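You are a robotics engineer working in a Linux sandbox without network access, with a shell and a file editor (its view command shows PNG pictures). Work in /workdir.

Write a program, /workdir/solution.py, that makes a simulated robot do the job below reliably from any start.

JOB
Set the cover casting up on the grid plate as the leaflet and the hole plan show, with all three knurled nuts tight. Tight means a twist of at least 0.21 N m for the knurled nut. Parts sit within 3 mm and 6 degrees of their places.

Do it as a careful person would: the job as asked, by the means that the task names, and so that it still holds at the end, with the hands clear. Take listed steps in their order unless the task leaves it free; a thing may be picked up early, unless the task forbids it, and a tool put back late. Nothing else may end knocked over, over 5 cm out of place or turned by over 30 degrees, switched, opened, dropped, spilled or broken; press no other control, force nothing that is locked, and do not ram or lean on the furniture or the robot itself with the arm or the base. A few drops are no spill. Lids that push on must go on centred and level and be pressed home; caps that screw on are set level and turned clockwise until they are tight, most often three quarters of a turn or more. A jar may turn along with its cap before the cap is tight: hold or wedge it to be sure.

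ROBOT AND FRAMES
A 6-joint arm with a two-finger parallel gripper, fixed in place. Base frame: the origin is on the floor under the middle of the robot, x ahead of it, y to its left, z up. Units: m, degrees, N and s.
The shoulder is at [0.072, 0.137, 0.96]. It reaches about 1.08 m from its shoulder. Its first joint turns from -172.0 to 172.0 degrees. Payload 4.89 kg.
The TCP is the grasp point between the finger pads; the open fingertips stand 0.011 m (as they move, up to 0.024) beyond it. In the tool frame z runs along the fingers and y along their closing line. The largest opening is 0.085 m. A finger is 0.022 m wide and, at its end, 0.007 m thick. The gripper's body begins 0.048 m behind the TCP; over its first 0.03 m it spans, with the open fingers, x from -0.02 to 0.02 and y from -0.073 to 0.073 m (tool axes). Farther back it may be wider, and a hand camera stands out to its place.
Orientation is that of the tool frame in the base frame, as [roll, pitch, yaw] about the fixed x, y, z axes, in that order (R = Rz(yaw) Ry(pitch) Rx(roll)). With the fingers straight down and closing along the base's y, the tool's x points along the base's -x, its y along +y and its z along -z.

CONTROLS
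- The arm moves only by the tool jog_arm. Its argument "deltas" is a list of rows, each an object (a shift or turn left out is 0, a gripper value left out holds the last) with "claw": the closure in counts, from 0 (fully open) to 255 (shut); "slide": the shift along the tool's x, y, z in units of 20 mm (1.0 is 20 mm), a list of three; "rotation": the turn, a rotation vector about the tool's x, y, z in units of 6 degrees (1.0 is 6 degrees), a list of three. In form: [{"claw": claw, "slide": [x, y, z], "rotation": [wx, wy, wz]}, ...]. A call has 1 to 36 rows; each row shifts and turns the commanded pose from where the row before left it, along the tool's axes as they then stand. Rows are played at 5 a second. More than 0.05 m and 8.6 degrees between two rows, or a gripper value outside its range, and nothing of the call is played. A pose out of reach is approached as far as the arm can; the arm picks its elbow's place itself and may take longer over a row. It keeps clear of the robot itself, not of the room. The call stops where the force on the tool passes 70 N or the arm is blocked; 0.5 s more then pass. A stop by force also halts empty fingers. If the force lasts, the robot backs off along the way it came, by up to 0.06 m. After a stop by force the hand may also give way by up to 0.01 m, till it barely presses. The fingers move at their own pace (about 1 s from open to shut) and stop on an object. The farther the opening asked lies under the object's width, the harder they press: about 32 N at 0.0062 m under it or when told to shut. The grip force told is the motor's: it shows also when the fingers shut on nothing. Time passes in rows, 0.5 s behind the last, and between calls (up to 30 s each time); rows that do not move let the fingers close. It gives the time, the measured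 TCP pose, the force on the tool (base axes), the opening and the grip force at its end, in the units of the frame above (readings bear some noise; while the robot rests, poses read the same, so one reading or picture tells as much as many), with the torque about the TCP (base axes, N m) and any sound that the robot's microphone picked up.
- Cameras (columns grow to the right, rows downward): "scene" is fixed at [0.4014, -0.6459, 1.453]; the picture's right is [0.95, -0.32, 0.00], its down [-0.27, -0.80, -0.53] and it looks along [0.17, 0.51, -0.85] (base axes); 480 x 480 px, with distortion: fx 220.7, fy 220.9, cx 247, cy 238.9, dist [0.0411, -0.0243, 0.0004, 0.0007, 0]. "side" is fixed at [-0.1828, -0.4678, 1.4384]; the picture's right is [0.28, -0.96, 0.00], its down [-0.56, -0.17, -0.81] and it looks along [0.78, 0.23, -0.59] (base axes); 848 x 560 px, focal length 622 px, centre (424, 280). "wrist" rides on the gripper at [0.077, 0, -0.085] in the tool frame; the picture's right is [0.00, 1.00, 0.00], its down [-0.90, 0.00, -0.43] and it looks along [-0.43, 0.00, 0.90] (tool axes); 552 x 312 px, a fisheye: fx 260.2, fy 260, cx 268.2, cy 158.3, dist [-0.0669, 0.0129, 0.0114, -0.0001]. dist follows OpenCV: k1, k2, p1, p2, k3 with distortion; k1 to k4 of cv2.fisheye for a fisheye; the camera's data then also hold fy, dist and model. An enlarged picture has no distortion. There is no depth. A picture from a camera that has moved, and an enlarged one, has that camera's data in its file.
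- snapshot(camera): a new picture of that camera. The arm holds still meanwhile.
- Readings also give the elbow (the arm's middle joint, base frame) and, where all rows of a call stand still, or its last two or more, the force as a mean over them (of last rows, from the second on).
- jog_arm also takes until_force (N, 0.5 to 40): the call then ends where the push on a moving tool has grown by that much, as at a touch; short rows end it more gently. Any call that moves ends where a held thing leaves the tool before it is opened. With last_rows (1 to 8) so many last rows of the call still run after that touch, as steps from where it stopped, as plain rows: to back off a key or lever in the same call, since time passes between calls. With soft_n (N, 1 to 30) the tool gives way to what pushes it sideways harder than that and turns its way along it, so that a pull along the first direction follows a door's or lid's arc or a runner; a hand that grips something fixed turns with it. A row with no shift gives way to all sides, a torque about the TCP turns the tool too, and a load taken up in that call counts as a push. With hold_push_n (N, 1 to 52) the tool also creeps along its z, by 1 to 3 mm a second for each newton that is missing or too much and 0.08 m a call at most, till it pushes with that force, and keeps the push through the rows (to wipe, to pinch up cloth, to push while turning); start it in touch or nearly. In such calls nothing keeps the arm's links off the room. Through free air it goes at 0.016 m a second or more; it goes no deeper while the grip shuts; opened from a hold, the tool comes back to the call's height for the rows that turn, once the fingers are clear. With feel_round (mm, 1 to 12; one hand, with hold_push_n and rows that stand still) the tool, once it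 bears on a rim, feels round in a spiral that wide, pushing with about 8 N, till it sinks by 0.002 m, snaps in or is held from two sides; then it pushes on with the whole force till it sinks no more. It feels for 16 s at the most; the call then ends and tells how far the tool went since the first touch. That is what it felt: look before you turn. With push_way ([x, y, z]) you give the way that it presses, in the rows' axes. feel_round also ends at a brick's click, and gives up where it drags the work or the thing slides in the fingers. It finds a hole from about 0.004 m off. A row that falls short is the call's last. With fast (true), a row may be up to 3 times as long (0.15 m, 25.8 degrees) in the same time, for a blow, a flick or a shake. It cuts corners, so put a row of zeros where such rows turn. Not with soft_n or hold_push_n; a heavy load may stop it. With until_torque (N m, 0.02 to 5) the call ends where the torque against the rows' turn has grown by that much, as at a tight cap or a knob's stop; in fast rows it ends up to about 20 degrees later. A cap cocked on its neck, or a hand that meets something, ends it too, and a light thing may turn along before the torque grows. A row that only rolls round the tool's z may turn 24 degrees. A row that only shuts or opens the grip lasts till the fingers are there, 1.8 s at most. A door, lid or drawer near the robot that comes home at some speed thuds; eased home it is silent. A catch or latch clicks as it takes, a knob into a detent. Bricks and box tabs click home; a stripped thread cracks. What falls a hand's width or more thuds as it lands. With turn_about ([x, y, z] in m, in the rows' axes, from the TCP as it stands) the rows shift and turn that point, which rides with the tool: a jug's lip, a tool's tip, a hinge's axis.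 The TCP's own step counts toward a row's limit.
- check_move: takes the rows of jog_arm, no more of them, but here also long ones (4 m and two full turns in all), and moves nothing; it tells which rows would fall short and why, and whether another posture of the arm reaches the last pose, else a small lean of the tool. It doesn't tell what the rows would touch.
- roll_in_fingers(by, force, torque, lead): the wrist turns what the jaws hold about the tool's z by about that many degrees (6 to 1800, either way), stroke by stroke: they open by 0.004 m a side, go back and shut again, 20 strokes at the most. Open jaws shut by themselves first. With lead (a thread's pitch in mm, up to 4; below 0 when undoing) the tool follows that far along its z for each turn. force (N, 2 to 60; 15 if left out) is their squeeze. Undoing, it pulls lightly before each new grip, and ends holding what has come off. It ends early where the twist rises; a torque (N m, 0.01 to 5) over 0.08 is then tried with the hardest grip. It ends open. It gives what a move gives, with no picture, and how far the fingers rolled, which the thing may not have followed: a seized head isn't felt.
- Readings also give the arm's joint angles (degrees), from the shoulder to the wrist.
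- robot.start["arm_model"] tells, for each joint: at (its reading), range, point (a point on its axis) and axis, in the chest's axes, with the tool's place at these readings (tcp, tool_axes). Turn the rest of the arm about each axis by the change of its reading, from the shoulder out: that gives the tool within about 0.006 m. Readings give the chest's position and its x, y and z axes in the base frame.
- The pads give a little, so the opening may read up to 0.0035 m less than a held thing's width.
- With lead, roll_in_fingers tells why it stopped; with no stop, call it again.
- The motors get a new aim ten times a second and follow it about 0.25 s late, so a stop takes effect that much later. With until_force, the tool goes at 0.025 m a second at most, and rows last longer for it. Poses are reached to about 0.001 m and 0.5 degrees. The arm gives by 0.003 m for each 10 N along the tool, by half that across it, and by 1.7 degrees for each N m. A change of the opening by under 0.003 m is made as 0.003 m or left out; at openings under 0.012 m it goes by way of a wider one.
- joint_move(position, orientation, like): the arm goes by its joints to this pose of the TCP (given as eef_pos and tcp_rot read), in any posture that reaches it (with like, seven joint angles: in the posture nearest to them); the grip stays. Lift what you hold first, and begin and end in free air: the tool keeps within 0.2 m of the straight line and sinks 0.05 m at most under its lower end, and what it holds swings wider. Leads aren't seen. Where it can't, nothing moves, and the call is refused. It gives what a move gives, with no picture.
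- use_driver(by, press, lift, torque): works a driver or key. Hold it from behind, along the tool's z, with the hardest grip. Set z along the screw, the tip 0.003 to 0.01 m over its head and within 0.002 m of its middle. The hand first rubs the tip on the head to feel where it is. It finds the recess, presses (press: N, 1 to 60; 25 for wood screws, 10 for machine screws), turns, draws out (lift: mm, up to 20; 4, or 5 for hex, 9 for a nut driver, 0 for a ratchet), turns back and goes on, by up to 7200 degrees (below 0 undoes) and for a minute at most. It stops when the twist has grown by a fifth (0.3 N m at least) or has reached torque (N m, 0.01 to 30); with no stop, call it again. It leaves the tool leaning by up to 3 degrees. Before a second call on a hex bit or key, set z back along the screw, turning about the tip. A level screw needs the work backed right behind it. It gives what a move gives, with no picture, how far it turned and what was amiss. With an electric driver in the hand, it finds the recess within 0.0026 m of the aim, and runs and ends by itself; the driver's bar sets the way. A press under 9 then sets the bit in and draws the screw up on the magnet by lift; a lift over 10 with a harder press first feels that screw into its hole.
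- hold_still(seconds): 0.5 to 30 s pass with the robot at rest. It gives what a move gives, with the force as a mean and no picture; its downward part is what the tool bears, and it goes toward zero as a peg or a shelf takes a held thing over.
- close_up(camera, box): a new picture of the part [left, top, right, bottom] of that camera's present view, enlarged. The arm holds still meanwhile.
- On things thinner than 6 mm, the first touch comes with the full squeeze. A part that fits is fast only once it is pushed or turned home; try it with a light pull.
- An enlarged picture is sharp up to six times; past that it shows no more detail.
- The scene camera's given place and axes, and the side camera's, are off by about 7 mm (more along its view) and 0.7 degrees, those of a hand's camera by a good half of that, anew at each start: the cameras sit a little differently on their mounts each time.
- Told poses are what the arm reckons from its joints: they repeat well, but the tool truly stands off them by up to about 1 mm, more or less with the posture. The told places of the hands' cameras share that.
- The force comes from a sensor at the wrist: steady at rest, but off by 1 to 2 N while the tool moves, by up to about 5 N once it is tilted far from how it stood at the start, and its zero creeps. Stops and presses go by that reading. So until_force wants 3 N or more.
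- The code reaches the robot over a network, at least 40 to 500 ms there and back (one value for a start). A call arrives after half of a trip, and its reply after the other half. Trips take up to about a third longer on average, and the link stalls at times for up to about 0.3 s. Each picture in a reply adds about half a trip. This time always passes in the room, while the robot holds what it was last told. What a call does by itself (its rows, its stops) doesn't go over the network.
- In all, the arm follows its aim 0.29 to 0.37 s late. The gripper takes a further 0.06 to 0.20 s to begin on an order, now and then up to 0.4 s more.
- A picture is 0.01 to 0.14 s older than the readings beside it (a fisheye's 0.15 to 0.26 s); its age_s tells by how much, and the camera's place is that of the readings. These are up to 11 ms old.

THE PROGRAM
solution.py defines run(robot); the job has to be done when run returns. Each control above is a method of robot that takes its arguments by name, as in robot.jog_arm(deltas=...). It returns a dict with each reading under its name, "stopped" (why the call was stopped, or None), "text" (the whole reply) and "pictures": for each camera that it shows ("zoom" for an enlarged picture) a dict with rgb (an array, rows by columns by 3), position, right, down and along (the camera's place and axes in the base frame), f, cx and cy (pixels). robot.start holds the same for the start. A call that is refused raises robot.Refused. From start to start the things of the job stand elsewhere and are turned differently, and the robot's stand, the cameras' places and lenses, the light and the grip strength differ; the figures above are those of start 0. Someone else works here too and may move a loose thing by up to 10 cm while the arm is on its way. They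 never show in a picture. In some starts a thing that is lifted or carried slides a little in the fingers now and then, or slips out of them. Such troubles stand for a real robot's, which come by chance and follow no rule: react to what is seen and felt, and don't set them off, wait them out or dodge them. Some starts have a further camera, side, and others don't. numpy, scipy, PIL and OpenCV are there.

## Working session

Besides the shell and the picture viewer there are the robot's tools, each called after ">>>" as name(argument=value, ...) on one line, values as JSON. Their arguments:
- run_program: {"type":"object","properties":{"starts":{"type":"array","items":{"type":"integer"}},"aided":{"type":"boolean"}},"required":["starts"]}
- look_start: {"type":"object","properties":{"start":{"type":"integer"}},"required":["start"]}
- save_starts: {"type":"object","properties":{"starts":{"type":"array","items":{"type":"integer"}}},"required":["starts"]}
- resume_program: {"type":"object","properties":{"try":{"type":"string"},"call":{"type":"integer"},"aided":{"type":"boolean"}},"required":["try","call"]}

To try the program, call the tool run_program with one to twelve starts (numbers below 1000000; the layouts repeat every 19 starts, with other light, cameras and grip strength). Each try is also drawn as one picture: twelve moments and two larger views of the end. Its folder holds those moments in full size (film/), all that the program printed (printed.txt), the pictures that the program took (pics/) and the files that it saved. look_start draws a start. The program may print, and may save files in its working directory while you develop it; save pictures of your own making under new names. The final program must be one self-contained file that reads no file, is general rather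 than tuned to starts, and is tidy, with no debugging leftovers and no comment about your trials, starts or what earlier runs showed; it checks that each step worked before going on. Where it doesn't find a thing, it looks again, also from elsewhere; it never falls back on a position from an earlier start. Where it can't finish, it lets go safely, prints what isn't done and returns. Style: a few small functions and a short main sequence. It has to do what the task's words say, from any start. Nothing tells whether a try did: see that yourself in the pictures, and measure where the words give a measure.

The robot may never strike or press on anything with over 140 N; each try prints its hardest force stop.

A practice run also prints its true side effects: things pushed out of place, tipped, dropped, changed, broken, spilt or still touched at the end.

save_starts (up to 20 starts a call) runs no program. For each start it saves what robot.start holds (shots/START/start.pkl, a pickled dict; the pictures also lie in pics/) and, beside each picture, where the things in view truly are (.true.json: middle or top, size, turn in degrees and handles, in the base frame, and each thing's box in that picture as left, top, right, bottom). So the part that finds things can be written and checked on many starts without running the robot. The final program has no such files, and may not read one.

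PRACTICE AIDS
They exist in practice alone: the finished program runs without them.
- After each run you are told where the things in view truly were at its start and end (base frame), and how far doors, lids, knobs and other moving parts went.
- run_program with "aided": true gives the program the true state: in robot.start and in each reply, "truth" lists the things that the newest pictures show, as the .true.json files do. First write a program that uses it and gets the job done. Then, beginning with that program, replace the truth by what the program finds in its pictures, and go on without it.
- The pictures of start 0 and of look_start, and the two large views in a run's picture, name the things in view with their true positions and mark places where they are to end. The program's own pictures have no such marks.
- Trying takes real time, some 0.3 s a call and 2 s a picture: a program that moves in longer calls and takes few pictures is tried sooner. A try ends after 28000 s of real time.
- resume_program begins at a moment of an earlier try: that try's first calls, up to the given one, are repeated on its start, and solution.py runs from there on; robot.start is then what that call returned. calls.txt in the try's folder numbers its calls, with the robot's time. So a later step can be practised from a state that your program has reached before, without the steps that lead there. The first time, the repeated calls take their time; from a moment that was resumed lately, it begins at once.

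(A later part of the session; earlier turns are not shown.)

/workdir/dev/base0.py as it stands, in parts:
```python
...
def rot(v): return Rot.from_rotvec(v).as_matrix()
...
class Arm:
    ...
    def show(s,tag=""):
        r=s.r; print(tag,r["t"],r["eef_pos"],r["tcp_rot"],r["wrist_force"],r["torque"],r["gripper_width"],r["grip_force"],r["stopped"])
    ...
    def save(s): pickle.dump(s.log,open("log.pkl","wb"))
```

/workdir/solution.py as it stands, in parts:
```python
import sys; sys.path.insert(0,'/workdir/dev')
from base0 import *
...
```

>>> run_program(starts=[0], aided=true)

```text
start 0: the program ran to its end; ended at 122 s after 89 calls; force stops 0; side effects: none; picture: runs/004_start0/film.png
truly, at the start (base frame, m): rest button middle [1.013, 0.101, 0.756], turned 73.0 degrees; rest button middle [0.822, -0.103, 0.764], turned 54.0 degrees; rest button middle [0.554, -0.146, 0.756], turned 54.0 degrees; bullet dowel middle [0.736, 0.01, 0.763], turned -23.0 degrees; bullet dowel middle [1.076, 0.06, 0.763], turned -23.0 degrees; heel post middle [0.972, -0.133, 0.764], turned 125.0 degrees; heel post middle [1.044, -0.08, 0.764], turned 104.0 degrees; heel post middle [0.766, 0.095, 0.764], turned 72.0 degrees; probe ball post middle [0.797, -0.034, 0.766], turned -121.0 degrees; cover casting middle [0.417, -0.587, 0.756], turned 29.0 degrees; strap clamp middle [0.497, -0.409, 0.746], turned -69.0 degrees; thick washer middle [0.361, -0.353, 0.755], turned -135.0 degrees; strap clamp middle [0.493, -0.246, 0.746], turned 132.0 degrees; thick washer middle [0.396, -0.389, 0.755], turned -134.0 degrees; strap clamp middle [0.512, -0.519, 0.746], turned -35.0 degrees; thick washer middle [0.432, -0.424, 0.755], turned -135.0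 degrees
truly, at the end (base frame, m): rest button middle [1.013, 0.101, 0.756], turned 73.0 degrees; rest button middle [0.822, -0.103, 0.764], turned 54.0 degrees; rest button middle [0.554, -0.146, 0.756], turned 54.0 degrees; bullet dowel middle [0.736, 0.01, 0.763], turned -23.0 degrees; bullet dowel middle [1.076, 0.06, 0.763], turned -23.0 degrees; heel post middle [0.972, -0.133, 0.764], turned 125.0 degrees; heel post middle [1.044, -0.08, 0.764], turned 104.0 degrees; heel post middle [0.766, 0.095, 0.764], turned 72.0 degrees; probe ball post middle [0.797, -0.034, 0.766], turned -121.0 degrees; cover casting middle [0.417, -0.587, 0.756], turned 29.0 degrees; strap clamp middle [0.497, -0.409, 0.746], turned -69.0 degrees; thick washer middle [0.361, -0.353, 0.755], turned -135.0 degrees; strap clamp middle [0.493, -0.246, 0.746], turned 132.0 degrees; thick washer middle [0.396, -0.389, 0.755], turned -134.0 degrees; strap clamp middle [0.512, -0.519, 0.746], turned -35.0 degrees; thick washer middle [0.432, -0.424, 0.755], turned -135.0 degrees
35, 0.9101] [179.9, 0.2, -135.3] [0.3, -0.7, -0.4] [0.1, 0.04, 0.0] 0.0851 0.0 None
(-45, 20, 0) 17.4 [0.7198, -0.2323, 0.9127] [-179.9, -20.3, 135.2] [-0.2, 0.0, 0.4] [0.0, -0.08, 0.01] 0.0851 0.1 None
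(-45, -20, 0) 19.9 [0.6382, -0.1493, 0.9028] [-179.8, 20.2, 134.8] [0.3, -0.9, -0.8] [0.08, 0.03, 0.0] 0.0851 0.0 None
(-45, 0, 25) 21.9 [0.7274, -0.1494, 0.8954] [-155.3, -0.1, 135.1] [-1.3, -1.3, 0.9] [0.19, -0.21, 0.03] 0.0851 0.0 None
(-45, 0, -25) 24.5 [0.6375, -0.239, 0.8964] [155.1, 0.1, 135.1] [0.5, 0.9, -0.7] [-0.08, 0.06, -0.03] 0.0851 0.1 None
(-45, 0, 0) 26.5 [0.6553, -0.1675, 0.9912] [-179.7, 0.0, 135.0] [0.1, -0.3, -0.2] [0.03, 0.0, -0.01] 0.0851 0.0 None
(-45, 0, 0) 28.4 [0.6947, -0.2063, 0.873] [179.8, -0.3, 135.0] [-0.3, 0.1, -0.1] [-0.02, -0.03, 0.01] 0.0851 0.0 None
casting 36.9 [0.3484, -0.5179, 0.8495] [-179.8, 35.0, 135.0] [0.2, -1.2, -1.5] [0.01, -0.03, 0.04] 0.0851 0.0 None
clamp 45.3 [0.4249, -0.1772, 0.8388] [-180.0, 35.0, 135.0] [-0.4, -1.3, -1.2] [0.04, -0.08, 0.09] 0.0851 0.1 None
washer 52.5 [0.3022, -0.2942, 0.8497] [179.8, 28.6, 134.9] [-0.8, -0.8, -1.3] [0.0, -0.14, 0.06] 0.0851 0.0 None
nut 59.1 [0.358, -0.2194, 0.8455] [-179.9, 25.9, 135.1] [0.1, -0.8, -1.0] [0.03, 0.0, 0.02] 0.0851 0.0 None
button 66.7 [0.4852, -0.078, 0.8495] [179.9, 34.6, 135.0] [-0.1, -1.3, -0.8] [0.06, -0.01, 0.07] 0.0851 0.1 None
heel 75.1 [0.6978, 0.1638, 0.858] [-179.7, 34.9, 135.2] [-0.3, -1.1, -1.2] [0.01, -0.07, 0.05] 0.0851 0.1 None
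dowel 82.5 [0.6675, 0.0784, 0.8563] [-179.9, 34.9, 134.8] [0.1, -1.5, -1.1] [0.07, 0.0, 0.07] 0.0851 0.0 None
ball 89.7 [0.7285, 0.0345, 0.8591] [179.8, 34.7, 135.3] [-0.4, -1.4, -1.1] [0.06, -0.07, 0.09] 0.0851 0.1 None
0 96.2 [0.4993, -0.001, 0.9994] [179.7, 0.1, 135.0] [0.1, -0.3, -0.3] [0.06, 0.01, 0.0] 0.0851 0.1 None
64 97.6 [0.4993, -0.001, 0.9994] [179.7, 0.1, 135.0] [0.4, -0.2, -0.2] [0.05, 0.05, 0.0] 0.0644 0.0 None
128 99.2 [0.4993, -0.001, 0.9994] [179.7, 0.1, 135.0] [0.3, -0.4, -0.4] [0.07, 0.02, 0.01] 0.0423 0.1 None
160 100.6 [0.4993, -0.001, 0.9994] [179.7, 0.1, 135.0] [0.0, -0.2, -0.1] [0.05, -0.01, 0.0] 0.0313 0.0 None
192 102.0 [0.4993, -0.001, 0.9994] [179.7, 0.1, 135.0] [0.3, -0.5, -0.1] [0.08, 0.02, 0.0] 0.0212 0.0 None
224 103.7 [0.4993, -0.001, 0.9994] [179.7, 0.1, 135.0] [0.3, -0.4, -0.1] [0.06, 0.03, 0.0] 0.0103 0.1 None
255 104.9 [0.4993, -0.001, 0.9994] [179.7, 0.1, 135.0] [0.0, -0.4, -0.4] [0.08, 0.0, 0.0] 0.0 22.9 None
-20 is not a number from 0 to 552
350 is not a number from 0 to 312
```

```bash
cd /workdir; python3 -c "
import cv2, numpy as np, pickle
L=pickle.load(open('runs/004_start0/log.pkl','rb'))
for i,z in enumerate(L): print(i,z['tag'],z['f'],end='; ')
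a=[z['rgb'][...,::-1] for z in L[9:25]]
a=[cv2.resize(x,(440,440),interpolation=cv2.INTER_AREA) for x in a]
cv2.imwrite('v/a.png',np.vstack([np.hstack(a[i*4:i*4+4]) for i in range(4)]))
a=[z['rgb'][...,::-1] for z in L[-4:]]
cv2.imwrite('v/b.png',np.vstack([np.hstack(a[:2]),np.hstack(a[2:])]))
"
```

```text
0 plate 436.2; 1 plate 438.0; 2 plate 437.0; 3 plate 437.3; 4 plate 485.5; 5 plate 435.2; 6 plate 439.1; 7 plate 659.1; 8 plate 329.1; 9 casting 669.1; 10 casting 754.2; 11 clamp 957.2; 12 clamp 1046.9; 13 washer 1691.4; 14 washer 1779.3; 15 nut 1694.1; 16 nut 1776.4; 17 button 1696.8; 18 button 1857.2; 19 heel 1670.1; 20 heel 1854.0; 21 dowel 1713.2; 22 dowel 1857.2; 23 ball 1694.1; 24 ball 1854.0; 25 claw0 457.7; 26 claw64 457.7; 27 claw128 457.7; 28 claw160 457.7; 29 claw192 457.7; 30 claw224 457.7; 31 claw255 457.7; 32 hand16_0 942.2; 33 hand16_150 942.2; 34 hand106_0 942.2; 35 hand106_150 942.2; 
```

View /workdir/v/a.png

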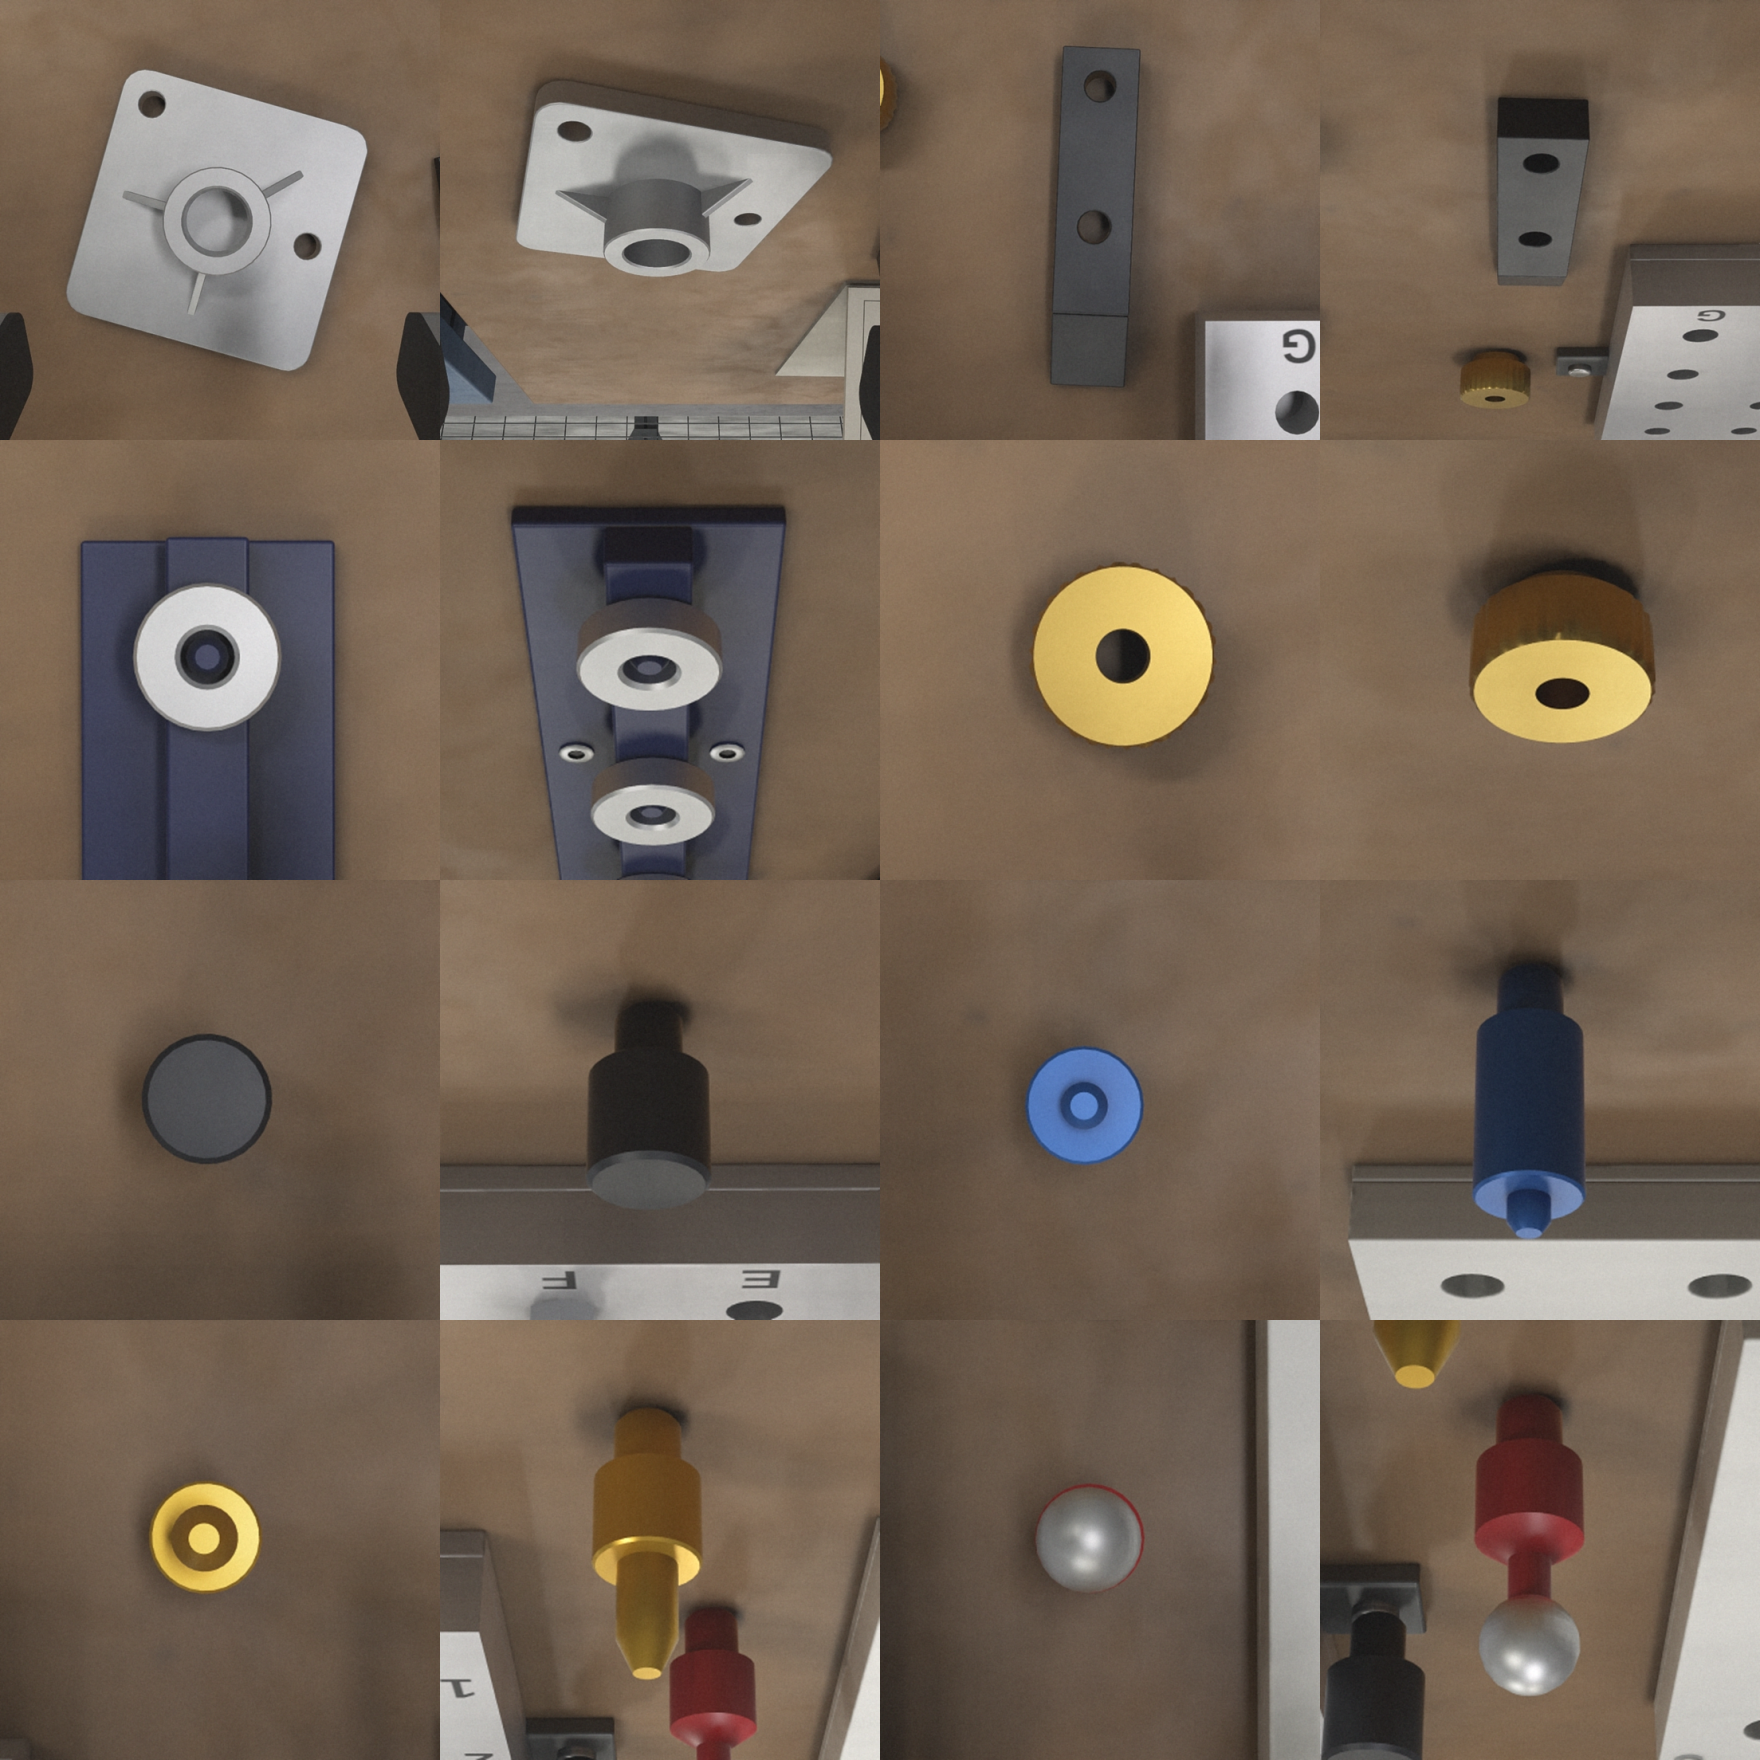

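View /workdir/v/b.png

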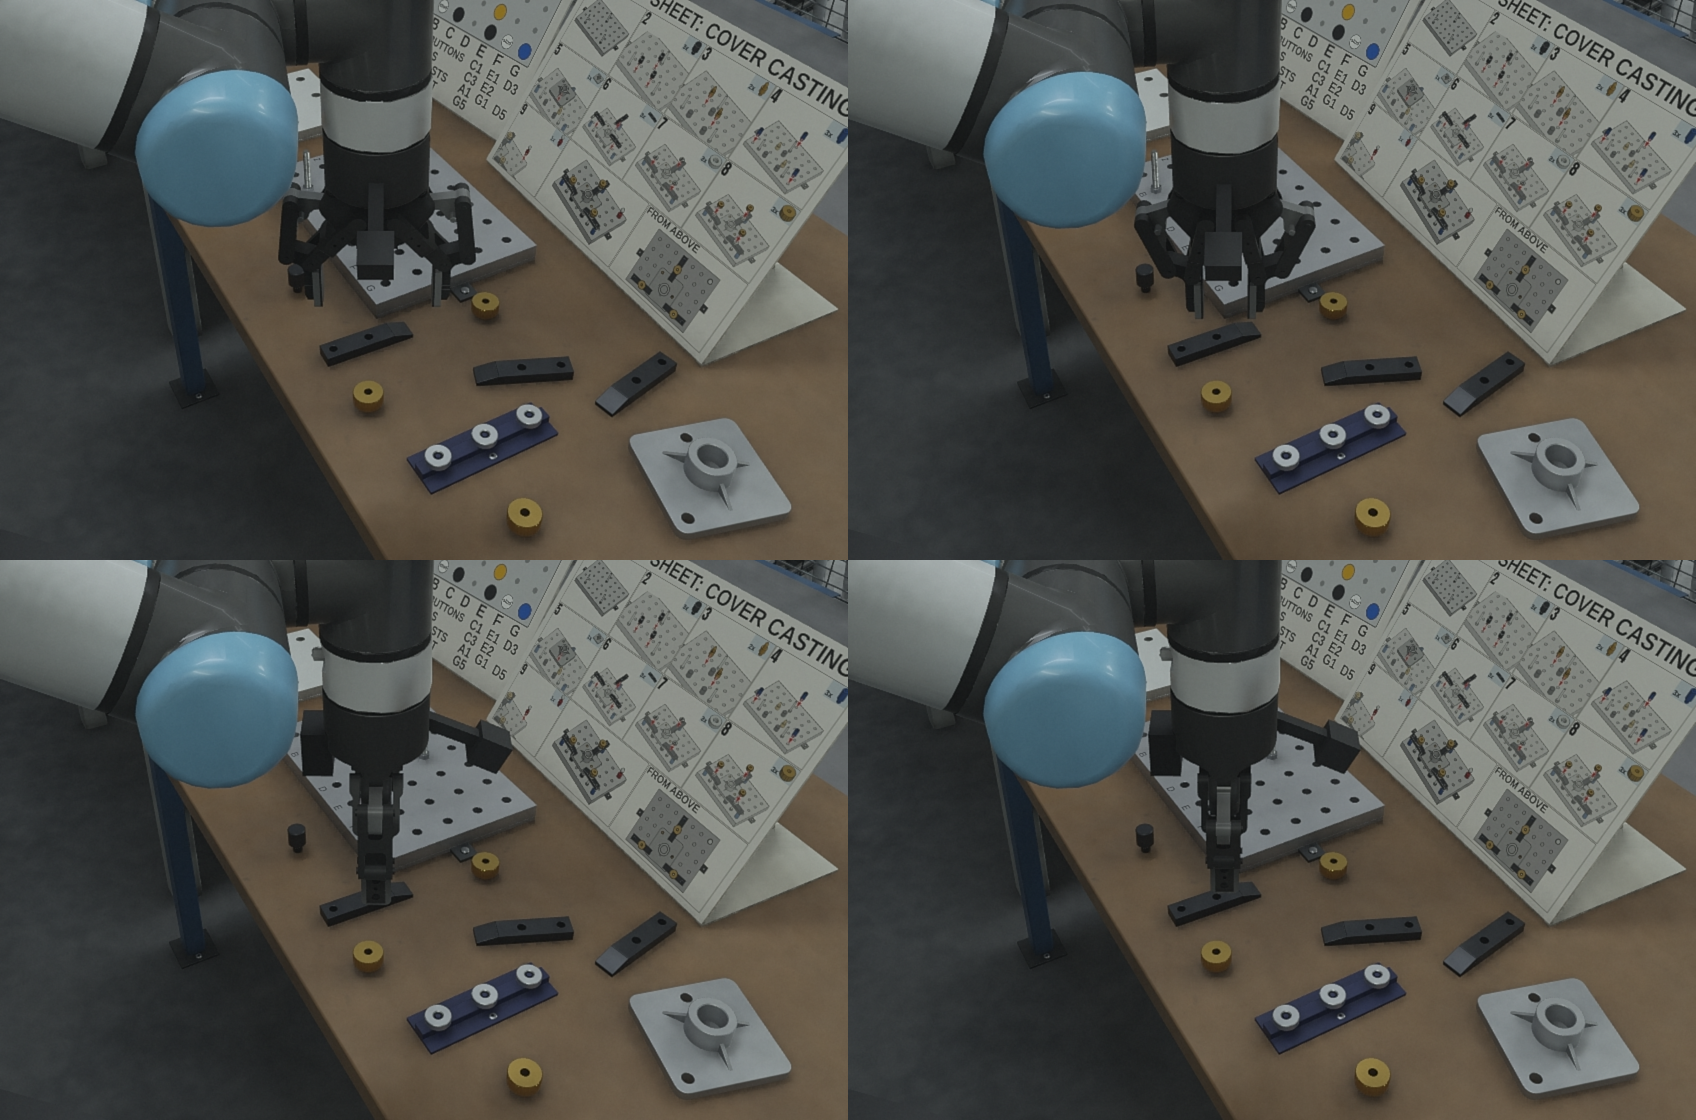

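```bash
cd /workdir; cat > dev/rect.py <<'EOF'
import cv2, numpy as np
def rectify(z, o, ex, ey, xr, yr, s=4000, grid=0.01, R=None,p=None):
    xs=np.arange(xr[0],xr[1],1/s); ys=np.arange(yr[0],yr[1],1/s)
    P=o+xs[None,:,None]*ex+ys[:,None,None]*ey
    R=np.c_[z['right'],z['down'],z['along']] if R is None else R
    c=(P-(z['position'] if p is None else p))@R
    im=cv2.remap(np.ascontiguousarray(z['rgb'][...,::-1]),(z['f']*c[...,0]/c[...,2]+z['cx']-.5).astype('f4'),(z['f']*c[...,1]/c[...,2]+z['cy']-.5).astype('f4'),cv2.INTER_CUBIC)
    im=(255*(im/255.)**0.55).astype('u1'); ov=im.copy()
    for x in np.arange(np.ceil(xr[0]/grid),xr[1]/grid)*grid:
        u=int(round((x-xr[0])*s)); cv2.line(ov,(u,0),(u,9999),(0,255,0),1); cv2.putText(im,f"{x*1000:.0f}",(u-8,12),0,.35,(0,0,255))
    for y in np.arange(np.ceil(yr[0]/grid),yr[1]/grid)*grid:
        u=int(round((y-yr[0])*s)); cv2.line(ov,(0,u),(9999,u),(0,255,0),1); cv2.putText(im,f"{y*1000:.0f}",(0,u+4),0,.35,(0,0,255))
    return cv2.addWeighted(im,.8,ov,.2,0)
EOF
python3 -c "
import sys; sys.path.insert(0,'dev')
from base0 import *; from rect import *
L=pickle.load(open('runs/004_start0/log.pkl','rb'))
out=[]
for z,k,xr in zip([L[32],L[33],L[35]],[1,1,0],[(-.08,.08),(-.08,.08),(-.07,.11)]):
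    r=z['r']; R=Rot.from_euler('xyz',r['tcp_rot'],degrees=True).as_matrix(); print(r['gripper_width'])
    out.append(rectify(z,np.array(r['eef_pos']),R[:,k],R[:,2],xr,(-.16,.04),s=3400))
cv2.imwrite('v/a.png',np.hstack(out))
"
```

```text
0.0851
0.0347
0.0352
```

View /workdir/v/a.png

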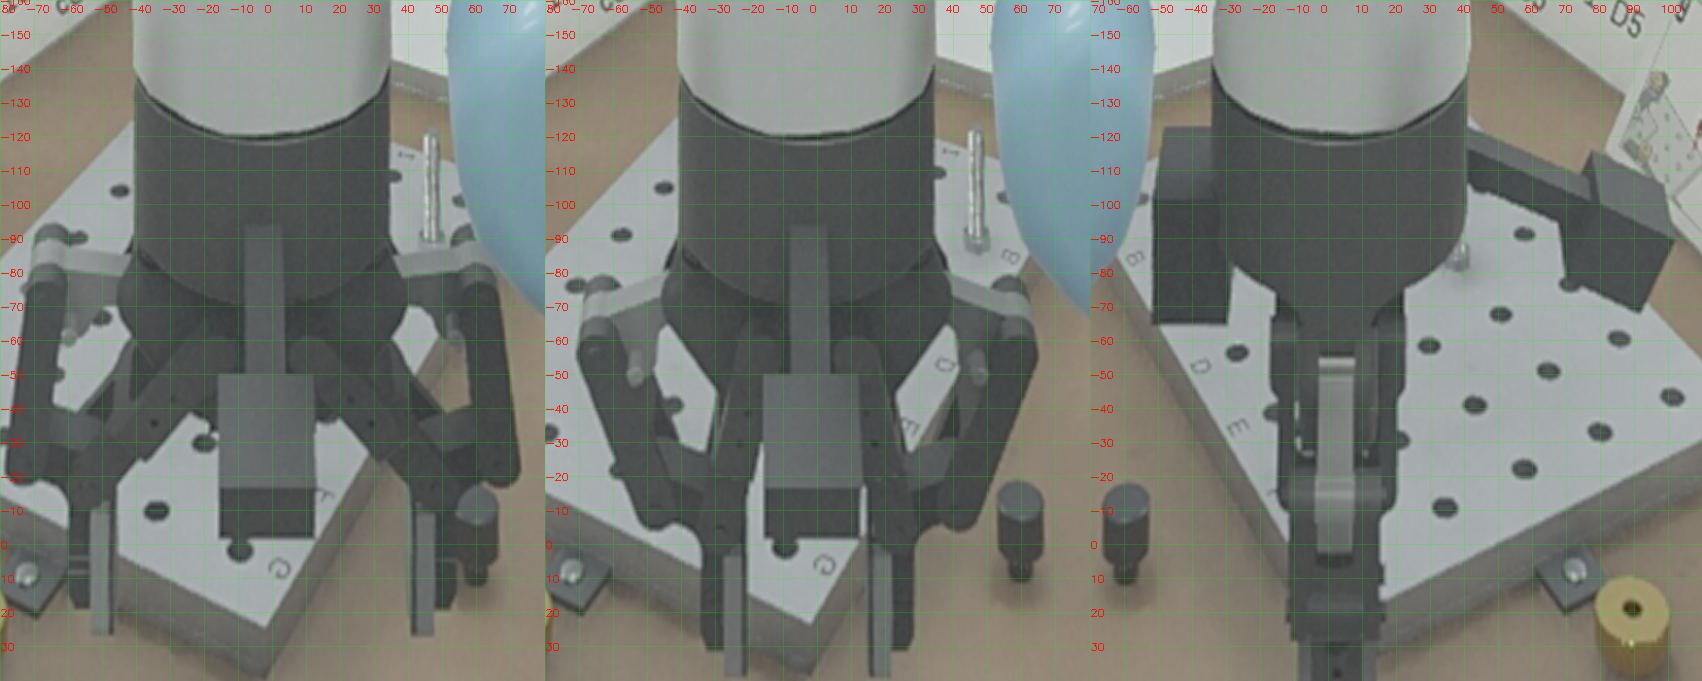

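```bash
cd /workdir; cat > dev/cal0.py <<'EOF'
import sys; sys.path.insert(0,'/workdir/dev')
from base0 import *; from rect import *
from scipy.optimize import least_squares
L=pickle.load(open('/workdir/runs/004_start0/log.pkl','rb'))
G=np.array([[(i-3)*.04,(j-2)*.04,0] for i in range(7) for j in range(5) if (i,j) not in[(1,0),(5,0),(3,3)]])
def cam(z,h):
    R=np.c_[z['right'],z['down'],z['along']]; R=Rot.from_matrix(R).as_matrix()
    return R@rot(h[3:6]), z['position']+R@h[:3]
def proj(z,h,P,off=.5):
    R,p=cam(z,h); c=(P-p)@R
    return z['f']*c[...,:2]/c[...,2:]+[z['cx']-off,z['cy']-off]
def plate(x): return rot([x[4],x[5],0])@rot([0,0,x[3]]), x[:3]
x=np.r_[0.707,-0.219,0.76,np.radians(-135),0,0,np.zeros(6)]
for it in range(3):
    obs=[]
    for k,z in enumerate(L[:9]):
        R,o=plate(x); g=z['rgb'].mean(2).astype('f4')
        for q in G:
            s=np.arange(-.013,.0131,.00025); Q=q+np.stack([*np.meshgrid(s,s),np.zeros((len(s),len(s)))],-1)
            u=proj(z,x[6:],Q@R.T+o).astype('f4')
            if u.min()<0 or u.max()>551: continue
            im=cv2.remap(g,u,None,cv2.INTER_LINEAR); bg=np.percentile(im,70); lo=np.percentile(im,10)
            n,lab,st,ce=cv2.connectedComponentsWithStats((im<.75*bg).astype('u1'))
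            if n<2: continue
            i=1+np.argmax(st[1:,4]); d=2*np.sqrt(st[i,4]/np.pi)*.25
            if abs(d-12.3)>1 or abs(st[i,2]-st[i,3])>2: continue
            c=q+np.r_[ce[i]*.00025-.013,0]; obs.append((k,q,proj(z,x[6:],c@R.T+o),d))
    def res(x,off=.5):
        R,o=plate(x); return np.concatenate([proj(L[k],x[6:],R@q+o,off)-u for k,q,u,d in obs])
    s=least_squares(res,x,loss='soft_l1',f_scale=.3,x_scale=.001); x=s.x
    print(len(obs),np.std(s.fun),np.round(x[:3],4),np.degrees(x[3:6]).round(2),(x[6:9]*1e3).round(2),np.degrees(x[9:]).round(3),np.mean([o[3] for o in obs]))
r=s.fun.reshape(-1,2); ks=np.array([o[0] for o in obs])
for k in range(9): print(k,(ks==k).sum(),r[ks==k].mean(0).round(2),r[ks==k].std(0).round(2))
for sub in ([0,1,2],[0,1,2,3],[0,1,2,5,6],[0,3,5,6,7]):
    m=np.repeat(np.isin(ks,sub),2); s=least_squares(lambda x:res(x)[m],x,loss='soft_l1',f_scale=.3,x_scale=.001); y=s.x
    print(sub,np.round(y[:3],4),np.degrees(y[3:6]).round(2),(y[6:9]*1e3).round(2),np.degrees(y[9:]).round(3))
np.save('/workdir/dev/cal0.npy',x)
EOF
python3 dev/cal0.py
```

```text
254 0.2567280193739283 [ 0.7102 -0.2165  0.7622] [-1.3515e+02  4.0000e-02  1.0000e-02] [ 1.49 -1.21 -2.17] [-0.425  0.017  0.313] 11.875069374788314
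253 0.2585280764766268 [ 0.7102 -0.2165  0.7622] [-1.3516e+02  4.0000e-02  1.0000e-02] [ 1.51 -1.2  -2.18] [-0.424  0.015  0.317] 11.90748117615886
253 0.25854752153952265 [ 0.7102 -0.2165  0.7622] [-1.3515e+02  4.0000e-02  1.0000e-02] [ 1.51 -1.2  -2.18] [-0.424  0.015  0.316] 11.907389174468648
0 29 [-0.12 -0.15] [0.13 0.12]
1 32 [-0.09 -0.08] [0.18 0.11]
2 29 [ 0.03 -0.04] [0.1  0.09]
3 28 [-0.27  0.12] [0.17 0.18]
4 27 [0.29 0.29] [0.11 0.07]
5 27 [ 0.09 -0.55] [0.07 0.18]
6 27 [0.03 0.58] [0.12 0.1 ]
7 29 [-0.03  0.02] [0.03 0.04]
8 25 [ 0.08 -0.12] [0.08 0.07]
[0, 1, 2] [ 0.7102 -0.2165  0.7564] [-1.3489e+02  6.0000e-02  4.0000e-02] [ 1.11 -3.4   3.  ] [-0.351  0.096  0.056]
[0, 1, 2, 3] [ 0.7102 -0.2165  0.7626] [-1.3512e+02  7.0000e-02  3.0000e-02] [ 1.4  -0.81 -2.56] [-0.373  0.026  0.285]
[0, 1, 2, 5, 6] [ 0.7102 -0.2165  0.7622] [-1.3449e+02  5.0000e-02  5.0000e-02] [ 0.36 -0.81 -2.3 ] [-0.336  0.267 -0.298]
[0, 3, 5, 6, 7] [ 0.7114 -0.2156  0.7623] [-1.3509e+02  1.1000e-01 -4.0000e-02] [ 2.61 -0.89 -2.1 ] [-0.407  0.08   0.296]
```

```bash
cd /workdir; cat > dev/p1_geometry.py <<'EOF'
"""Sets the cover casting up on the grid plate, as the set-up sheet and the hole plan show.

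Everything is found with the wrist camera, by fitting the parts' known shapes to its pictures.
Poses are 4x4 matrices in the base frame; lengths are in metres and angles in degrees.
"""
from dataclasses import dataclass, field
from functools import cached_property
from itertools import product

import cv2
import numpy as np
from scipy.optimize import least_squares
from scipy.spatial import ConvexHull, cKDTree
from scipy.spatial.transform import Rotation

MM = 0.001
UP = np.array([0.0, 0.0, 1.0])


class Trouble(Exception):
    """A step did not work out."""


# ---------------------------------------------------------------- poses

def frame(rotation=np.eye(3), position=(0, 0, 0)):
    pose = np.eye(4)
    pose[:3, :3], pose[:3, 3] = rotation, position
    return pose


def shift(x=0.0, y=0.0, z=0.0):
    return frame(position=(x, y, z))


def turn(x=0.0, y=0.0, z=0.0):
    return frame(Rotation.from_rotvec([x, y, z], degrees=True).as_matrix())


def nudge(step):
    """The pose of a small step: three shifts in mm and a rotation vector in degrees."""
    return shift(*np.multiply(step[:3], MM)) @ turn(*step[3:6])


def inverse(pose):
    return frame(pose[:3, :3].T, -pose[:3, :3].T @ pose[:3, 3])


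def apply(pose, points):
    return np.asarray(points) @ pose[:3, :3].T + pose[:3, 3]


def raised(pose, height):
    return shift(z=height) @ pose


def unit(vectors):
    return vectors / (np.linalg.norm(vectors, axis=-1, keepdims=True) + 1e-12)


def rotation_vector(pose):
    return Rotation.from_matrix(pose[:3, :3]).as_rotvec(degrees=True)


def heading(vector):
    return np.degrees(np.arctan2(vector[1], vector[0]))


def angle(a, b):
    return np.degrees(np.arccos(np.clip(unit(np.asarray(a)) @ unit(np.asarray(b)), -1, 1)))


def wrapped(degrees):
    return (degrees + 180) % 360 - 180


def fingers_down(yaw):
    """The tool pointing down, with its camera looking out along the given heading."""
    return turn(z=yaw) @ turn(y=180)

EOF
cat > dev/p3_arm.py <<'EOF'

# ---------------------------------------------------------------- the arm

class Arm:
    """Straight moves to absolute poses, and what the arm can reach."""

    def __init__(self, robot):
        self.robot, self.reading = robot, robot.start
        model = robot.start["arm_model"]
        points = np.array(model["point"]) + robot.start["chest position"]
        across = np.array(model["axis"][1])
        self.shoulder = points[0]
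        self.side_step = (points[5] - points[0]) @ across
        self.links = [np.linalg.norm(np.cross(points[b] - points[a], across)) for a, b in ((1, 3), (3, 4))]
        self.wrist_link = np.linalg.norm(np.cross(points[6] - points[5], model["axis"][6]))
        self.hand_length = (np.array(model["tcp"]) - model["point"][5]) @ np.array(model["axis"][6])

    @property
    def pose(self):
        rotation = Rotation.from_euler("xyz", self.reading["tcp_rot"], degrees=True)
        return frame(rotation.as_matrix(), self.reading["eef_pos"])

    @property
    def opening(self):
        return self.reading["gripper_width"]

    def posture(self, pose):
        """The base and tool joint angles and the places of the wrist's joints; None out of reach."""
        outer = pose[:3, 3] - self.hand_length * pose[:3, 2]
        radius = np.linalg.norm((outer - self.shoulder)[:2])
        if radius < 2 * self.side_step:
            return None
        base = heading(outer - self.shoulder) - np.degrees(np.arcsin(self.side_step / radius))
        ahead, across = turn(z=base)[:3, :2].T
        link = np.cross(pose[:3, 2], across)
        if np.linalg.norm(link) < 0.4:
            return None
        link = unit(link)
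        inner = outer - self.wrist_link * link
        span = inner - self.shoulder - self.side_step * across
        roll = heading([-link @ pose[:3, 0], link @ pose[:3, 1]])
        if span @ ahead < 0.24 or np.linalg.norm(span) > sum(self.links) - 0.015:
            return None
        return base, roll, np.array([outer, inner, inner - self.side_step * across])

    def reaches(self, pose):
        posture = self.posture(pose)
        return posture is not None and abs(posture[1]) < 165

    def lean_and_yaw(self, pose):
        """Splits a pose into its lean from upright and a yaw that the tool's joint can follow."""
        lean = unit(np.cross(-UP, pose[:3, 2])) * angle(-UP, pose[:3, 2])
        yaw = heading(-(turn(*-lean) @ pose)[:3, 0])
        bearing = heading(pose[:3, 3] - self.shoulder)
        base, roll = (self.posture(pose) or (bearing - 12, wrapped(bearing - 12 - yaw)))[:2]
        return np.r_[lean, base - roll + wrapped(yaw - base + roll)]

    def rows(self, poses, stride):
        rows, last = [], self.pose
        for goal in poses:
            origin, a, b = last[:3, 3], self.lean_and_yaw(last), self.lean_and_yaw(goal)
            swing = np.linalg.norm(b[:3] - a[:3]) + abs(b[3] - a[3])
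            count = int(max(np.linalg.norm(goal[:3, 3] - origin) / stride, swing / 8)) + 1
            for share in np.arange(1, count + 1) / count:
                mix = a + share * (b - a)
                pose = shift(*origin + share * (goal[:3, 3] - origin)) @ turn(*mix[:3]) @ fingers_down(mix[3])
                step, last = inverse(last) @ pose, pose
                rows.append({"slide": (step[:3, 3] / 0.02).tolist(), "rotation": (rotation_vector(step) / 6).tolist()})
        return rows

    def jog(self, rows, **options):
        """Plays the rows, and tells why they were stopped, if they were."""
        for first in range(0, len(rows), 36):
            self.reading = self.robot.jog_arm(deltas=rows[first:first + 36], **options)
            if self.reading["stopped"]:
                return self.reading["stopped"]
        return None

    def move(self, *poses, stride=0.045, opening=None):
        """Moves through free air by way of the poses, and comes to rest at the last."""
        rows = self.rows(poses, stride) + [{"slide": [0, 0, 0]}] * 2
        if opening is not None:
            rows[0]["claw"] = claw_counts(opening)
        stopped = self.jog(rows)
        if stopped or np.linalg.norm((self.pose - poses[-1])[:3, 3]) > 0.01:
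            raise Trouble(f"a move fell short: {stopped}")

    def set_opening(self, opening):
        self.jog([{"claw": claw_counts(opening)}])


def claw_counts(opening):
    return int(np.interp(opening, [0, 0.0103, 0.0423, 0.0644, 0.085], [255, 224, 128, 64, 0]))

EOF
cat > dev/p4_view.py <<'EOF'

# ---------------------------------------------------------------- pictures

class View:
    """An undistorted picture of the wrist camera, with the place it was taken from."""

    def __init__(self, picture, eye):
        self.raw, self.eye, self.f = picture["rgb"], eye, picture["f"]
        self.centre = np.array([picture["cx"], picture["cy"]]) - 0.5
        self.told = camera_pose(picture)
        self.pose = self.told @ eye.correction

    def project(self, points, pose=None):
        pose = self.pose if pose is None else pose
        local = (points - pose[:3, 3]) @ pose[:3, :3]
        return self.f * local[..., :2] / np.maximum(local[..., 2:], 0.01) + self.centre

    def at_height(self, pixels, height):
        """Where the rays of the pixels meet a level plane."""
        flat = (np.asarray(pixels, float) - self.centre) / self.f
        rays = np.concatenate([flat, np.ones_like(flat[..., :1])], -1) @ self.pose[:3, :3].T
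        return self.pose[:3, 3] + rays * (height - self.pose[2, 3]) / np.minimum(rays[..., 2:], -0.02)

    def pixel_size(self, point):
        return (point - self.pose[:3, 3]) @ self.pose[:3, 2] / self.f

    @cached_property
    def grey(self):
        return self.raw.astype(np.float32).mean(2)


def camera_pose(picture):
    axes = np.column_stack([picture["right"], picture["down"], picture["along"]])
    return frame(Rotation.from_matrix(axes).as_matrix(), picture["position"])


def sample(image, pixels, outside=0.0):
    """The image's values at an array of pixel places."""
    flat = np.clip(pixels, -9, 9999).reshape(-1, 2).astype(np.float32)
    padded = np.concatenate([flat, np.zeros((-len(flat) % 512, 2), np.float32)]).reshape(-1, 512, 2)
    values = cv2.remap(image, padded, None, cv2.INTER_LINEAR, borderValue=(outside,) * 4)
    return values.reshape(-1, *image.shape[2:])[:len(flat)].reshape(pixels.shape[:-1] + image.shape[2:])


class Eye:
    """The wrist camera: how it sits on the hand, and enlarged pictures of places in the room."""

    def __init__(self, arm):
        self.arm, self.lens = arm, arm.robot.start["pictures"]["wrist"]
        self.mount = inverse(arm.pose) @ camera_pose(self.lens)
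        self.correction = np.eye(4)
        self.balance = np.ones(3, np.float32)

    def shoot(self, point, radius):
        """A picture of about that radius round the point."""
        local = apply(inverse(self.arm.pose @ self.mount), point)
        off_axis = np.radians(angle(local, UP))
        spread = off_axis * (1 + self.lens["dist"][0] * off_axis ** 2)
        middle = self.lens["f"] * spread * unit(local[:2]) + [self.lens["cx"], self.lens["cy"]]
        half = self.lens["f"] * np.arctan(radius / np.linalg.norm(local)) * 0.95
        size = np.array(self.lens["rgb"].shape[1::-1])
        low, high = np.clip(middle - half, 0, size - 40), np.clip(middle + half, 40, size)
        reply = self.arm.robot.close_up(camera="wrist", box=[int(edge) for edge in (*low, *high)])
        return View(reply["pictures"]["zoom"], self)

    def aimed(self, point, distance, attitude):
        """The tool pose of that attitude which has the point on the camera's axis."""
        seen = apply(attitude @ self.mount, [0, 0, distance]) - attitude[:3, 3]
        return frame(attitude[:3, :3], point - seen)

EOF
cat > dev/p6_plate0.py <<'EOF'
PITCH = 40 * MM
STUDS = ("B1", "F1", "D4")
HOLES = [column + row for column in "ABCDEFG" for row in "12345" if column + row not in STUDS]
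def hole(name):
    return np.array([ord(name[0]) - ord("D"), int(name[1]) - 3, 0]) * PITCH

def dark_spots(view, height):
    """The places of hole-sized dark spots on a level plane."""
    cell, half = 2 * MM, 300
    steps = np.arange(-half, half) * cell
    plane = np.stack(np.broadcast_arrays(steps[None], steps[:, None], 0.0), -1) + view.at_height(view.centre, height)
    flat = sample(view.grey, view.project(plane))
    core, around = cv2.GaussianBlur(flat, None, 1.2), cv2.medianBlur(flat.astype(np.uint8), 13) + 8.0
    darkness = (1 - core / around).astype(np.float32)
    return plane[(darkness == cv2.dilate(darkness, np.ones((9, 9)))) & (darkness > 0.25) & (around > 70)]


def plate_in(view, height):
    """The pose of the grid plate, if the view shows its pattern of holes."""
    spots = dark_spots(view, height)
    if len(spots) < 20:
        return None
    tree, pattern = cKDTree(spots), np.array([hole(name) for name in HOLES])
    best, most = None, 21
    for a, b in tree.query_pairs(2.12 * PITCH):
        span = spots[b] - spots[a]
        if np.linalg.norm(span) < 1.88 * PITCH:
            continue
        for way in (span, -span):
            scale = np.linalg.norm(span) / (2 * PITCH)
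            pose = shift(*(spots[a] + spots[b]) / 2) @ turn(z=heading(way))
            gaps, _ = tree.query(apply(pose, pattern * scale))
            count = np.exp(-(gaps / 0.008) ** 2).sum()
            if count > most:
                best, most = pose, count
    print("plate", len(spots), most)
    return best
EOF
cat > solution.py <<'EOF'
import pickle
for f in ("p1_geometry","p3_arm","p4_view","p6_plate0"): exec(open(f"/workdir/dev/{f}.py").read())
class Rec:
    def __init__(s,robot): s.robot=robot; s.log=[]; s.start=robot.start; s.Refused=robot.Refused; s.last=robot.start; s.tag=""
    def jog_arm(s,**k): s.last=s.robot.jog_arm(**k); return s.last
    def close_up(s,**k):
        r=s.robot.close_up(**k); z=dict(r["pictures"]["zoom"]); z["tag"]=s.tag; z["r"]={k:v for k,v in s.last.items() if k not in("pictures","text")}; s.log.append(z); return r
def run(robot):
    robot=Rec(robot); arm=Arm(robot); eye=Eye(arm)
    base=arm.posture(arm.pose)[0]
    plate=None
    for swing in (0,-40,40):
        pose=shift(*arm.shoulder[:2])@turn(z=base+swing)@shift(0.5,arm.side_step,1.12)@fingers_down(0)
        arm.move(pose); robot.tag="find"
        v=eye.shoot(apply(pose@eye.mount,[0,0,0.5]),0.45)
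        plate=plate_in(v,0.762)
        if plate is not None: break
    yaw=heading(plate[:3,1]); print(plate[:3,3],yaw)
    for y,lean,d in [(0,0,.3),(80,0,.26),(0,20,.26),(-80,0,.26)]:
        arm.move(eye.aimed(plate[:3,3],d,fingers_down(yaw+y)@turn(y=lean))); robot.tag="cal"
        eye.shoot(plate[:3,3],.13)
    for u in (-.3,0,.3):
        pose=raised(plate,.30)@shift(u,-.12,0)@fingers_down(90)
        while not arm.reaches(pose): pose=shift(*(0.02*unit(arm.shoulder-pose[:3,3])[:2]))@pose
        arm.move(pose); robot.tag="wide"
        eye.shoot(apply(pose@eye.mount,[0,0,0.5]),0.4)
        robot.tag="tile"
        for du,dv in product((-.1,.1),(-.15,.07)):
            eye.shoot(apply(plate,[u*1.15+du,dv,0]),0.15)
    pickle.dump(dict(log=robot.log,plate=plate,start={k:v for k,v in robot.start.items() if k!="pictures"},wrist=robot.start["pictures"]["wrist"]),open("log.pkl","wb"))
EOF
```

```text
(no output)
```

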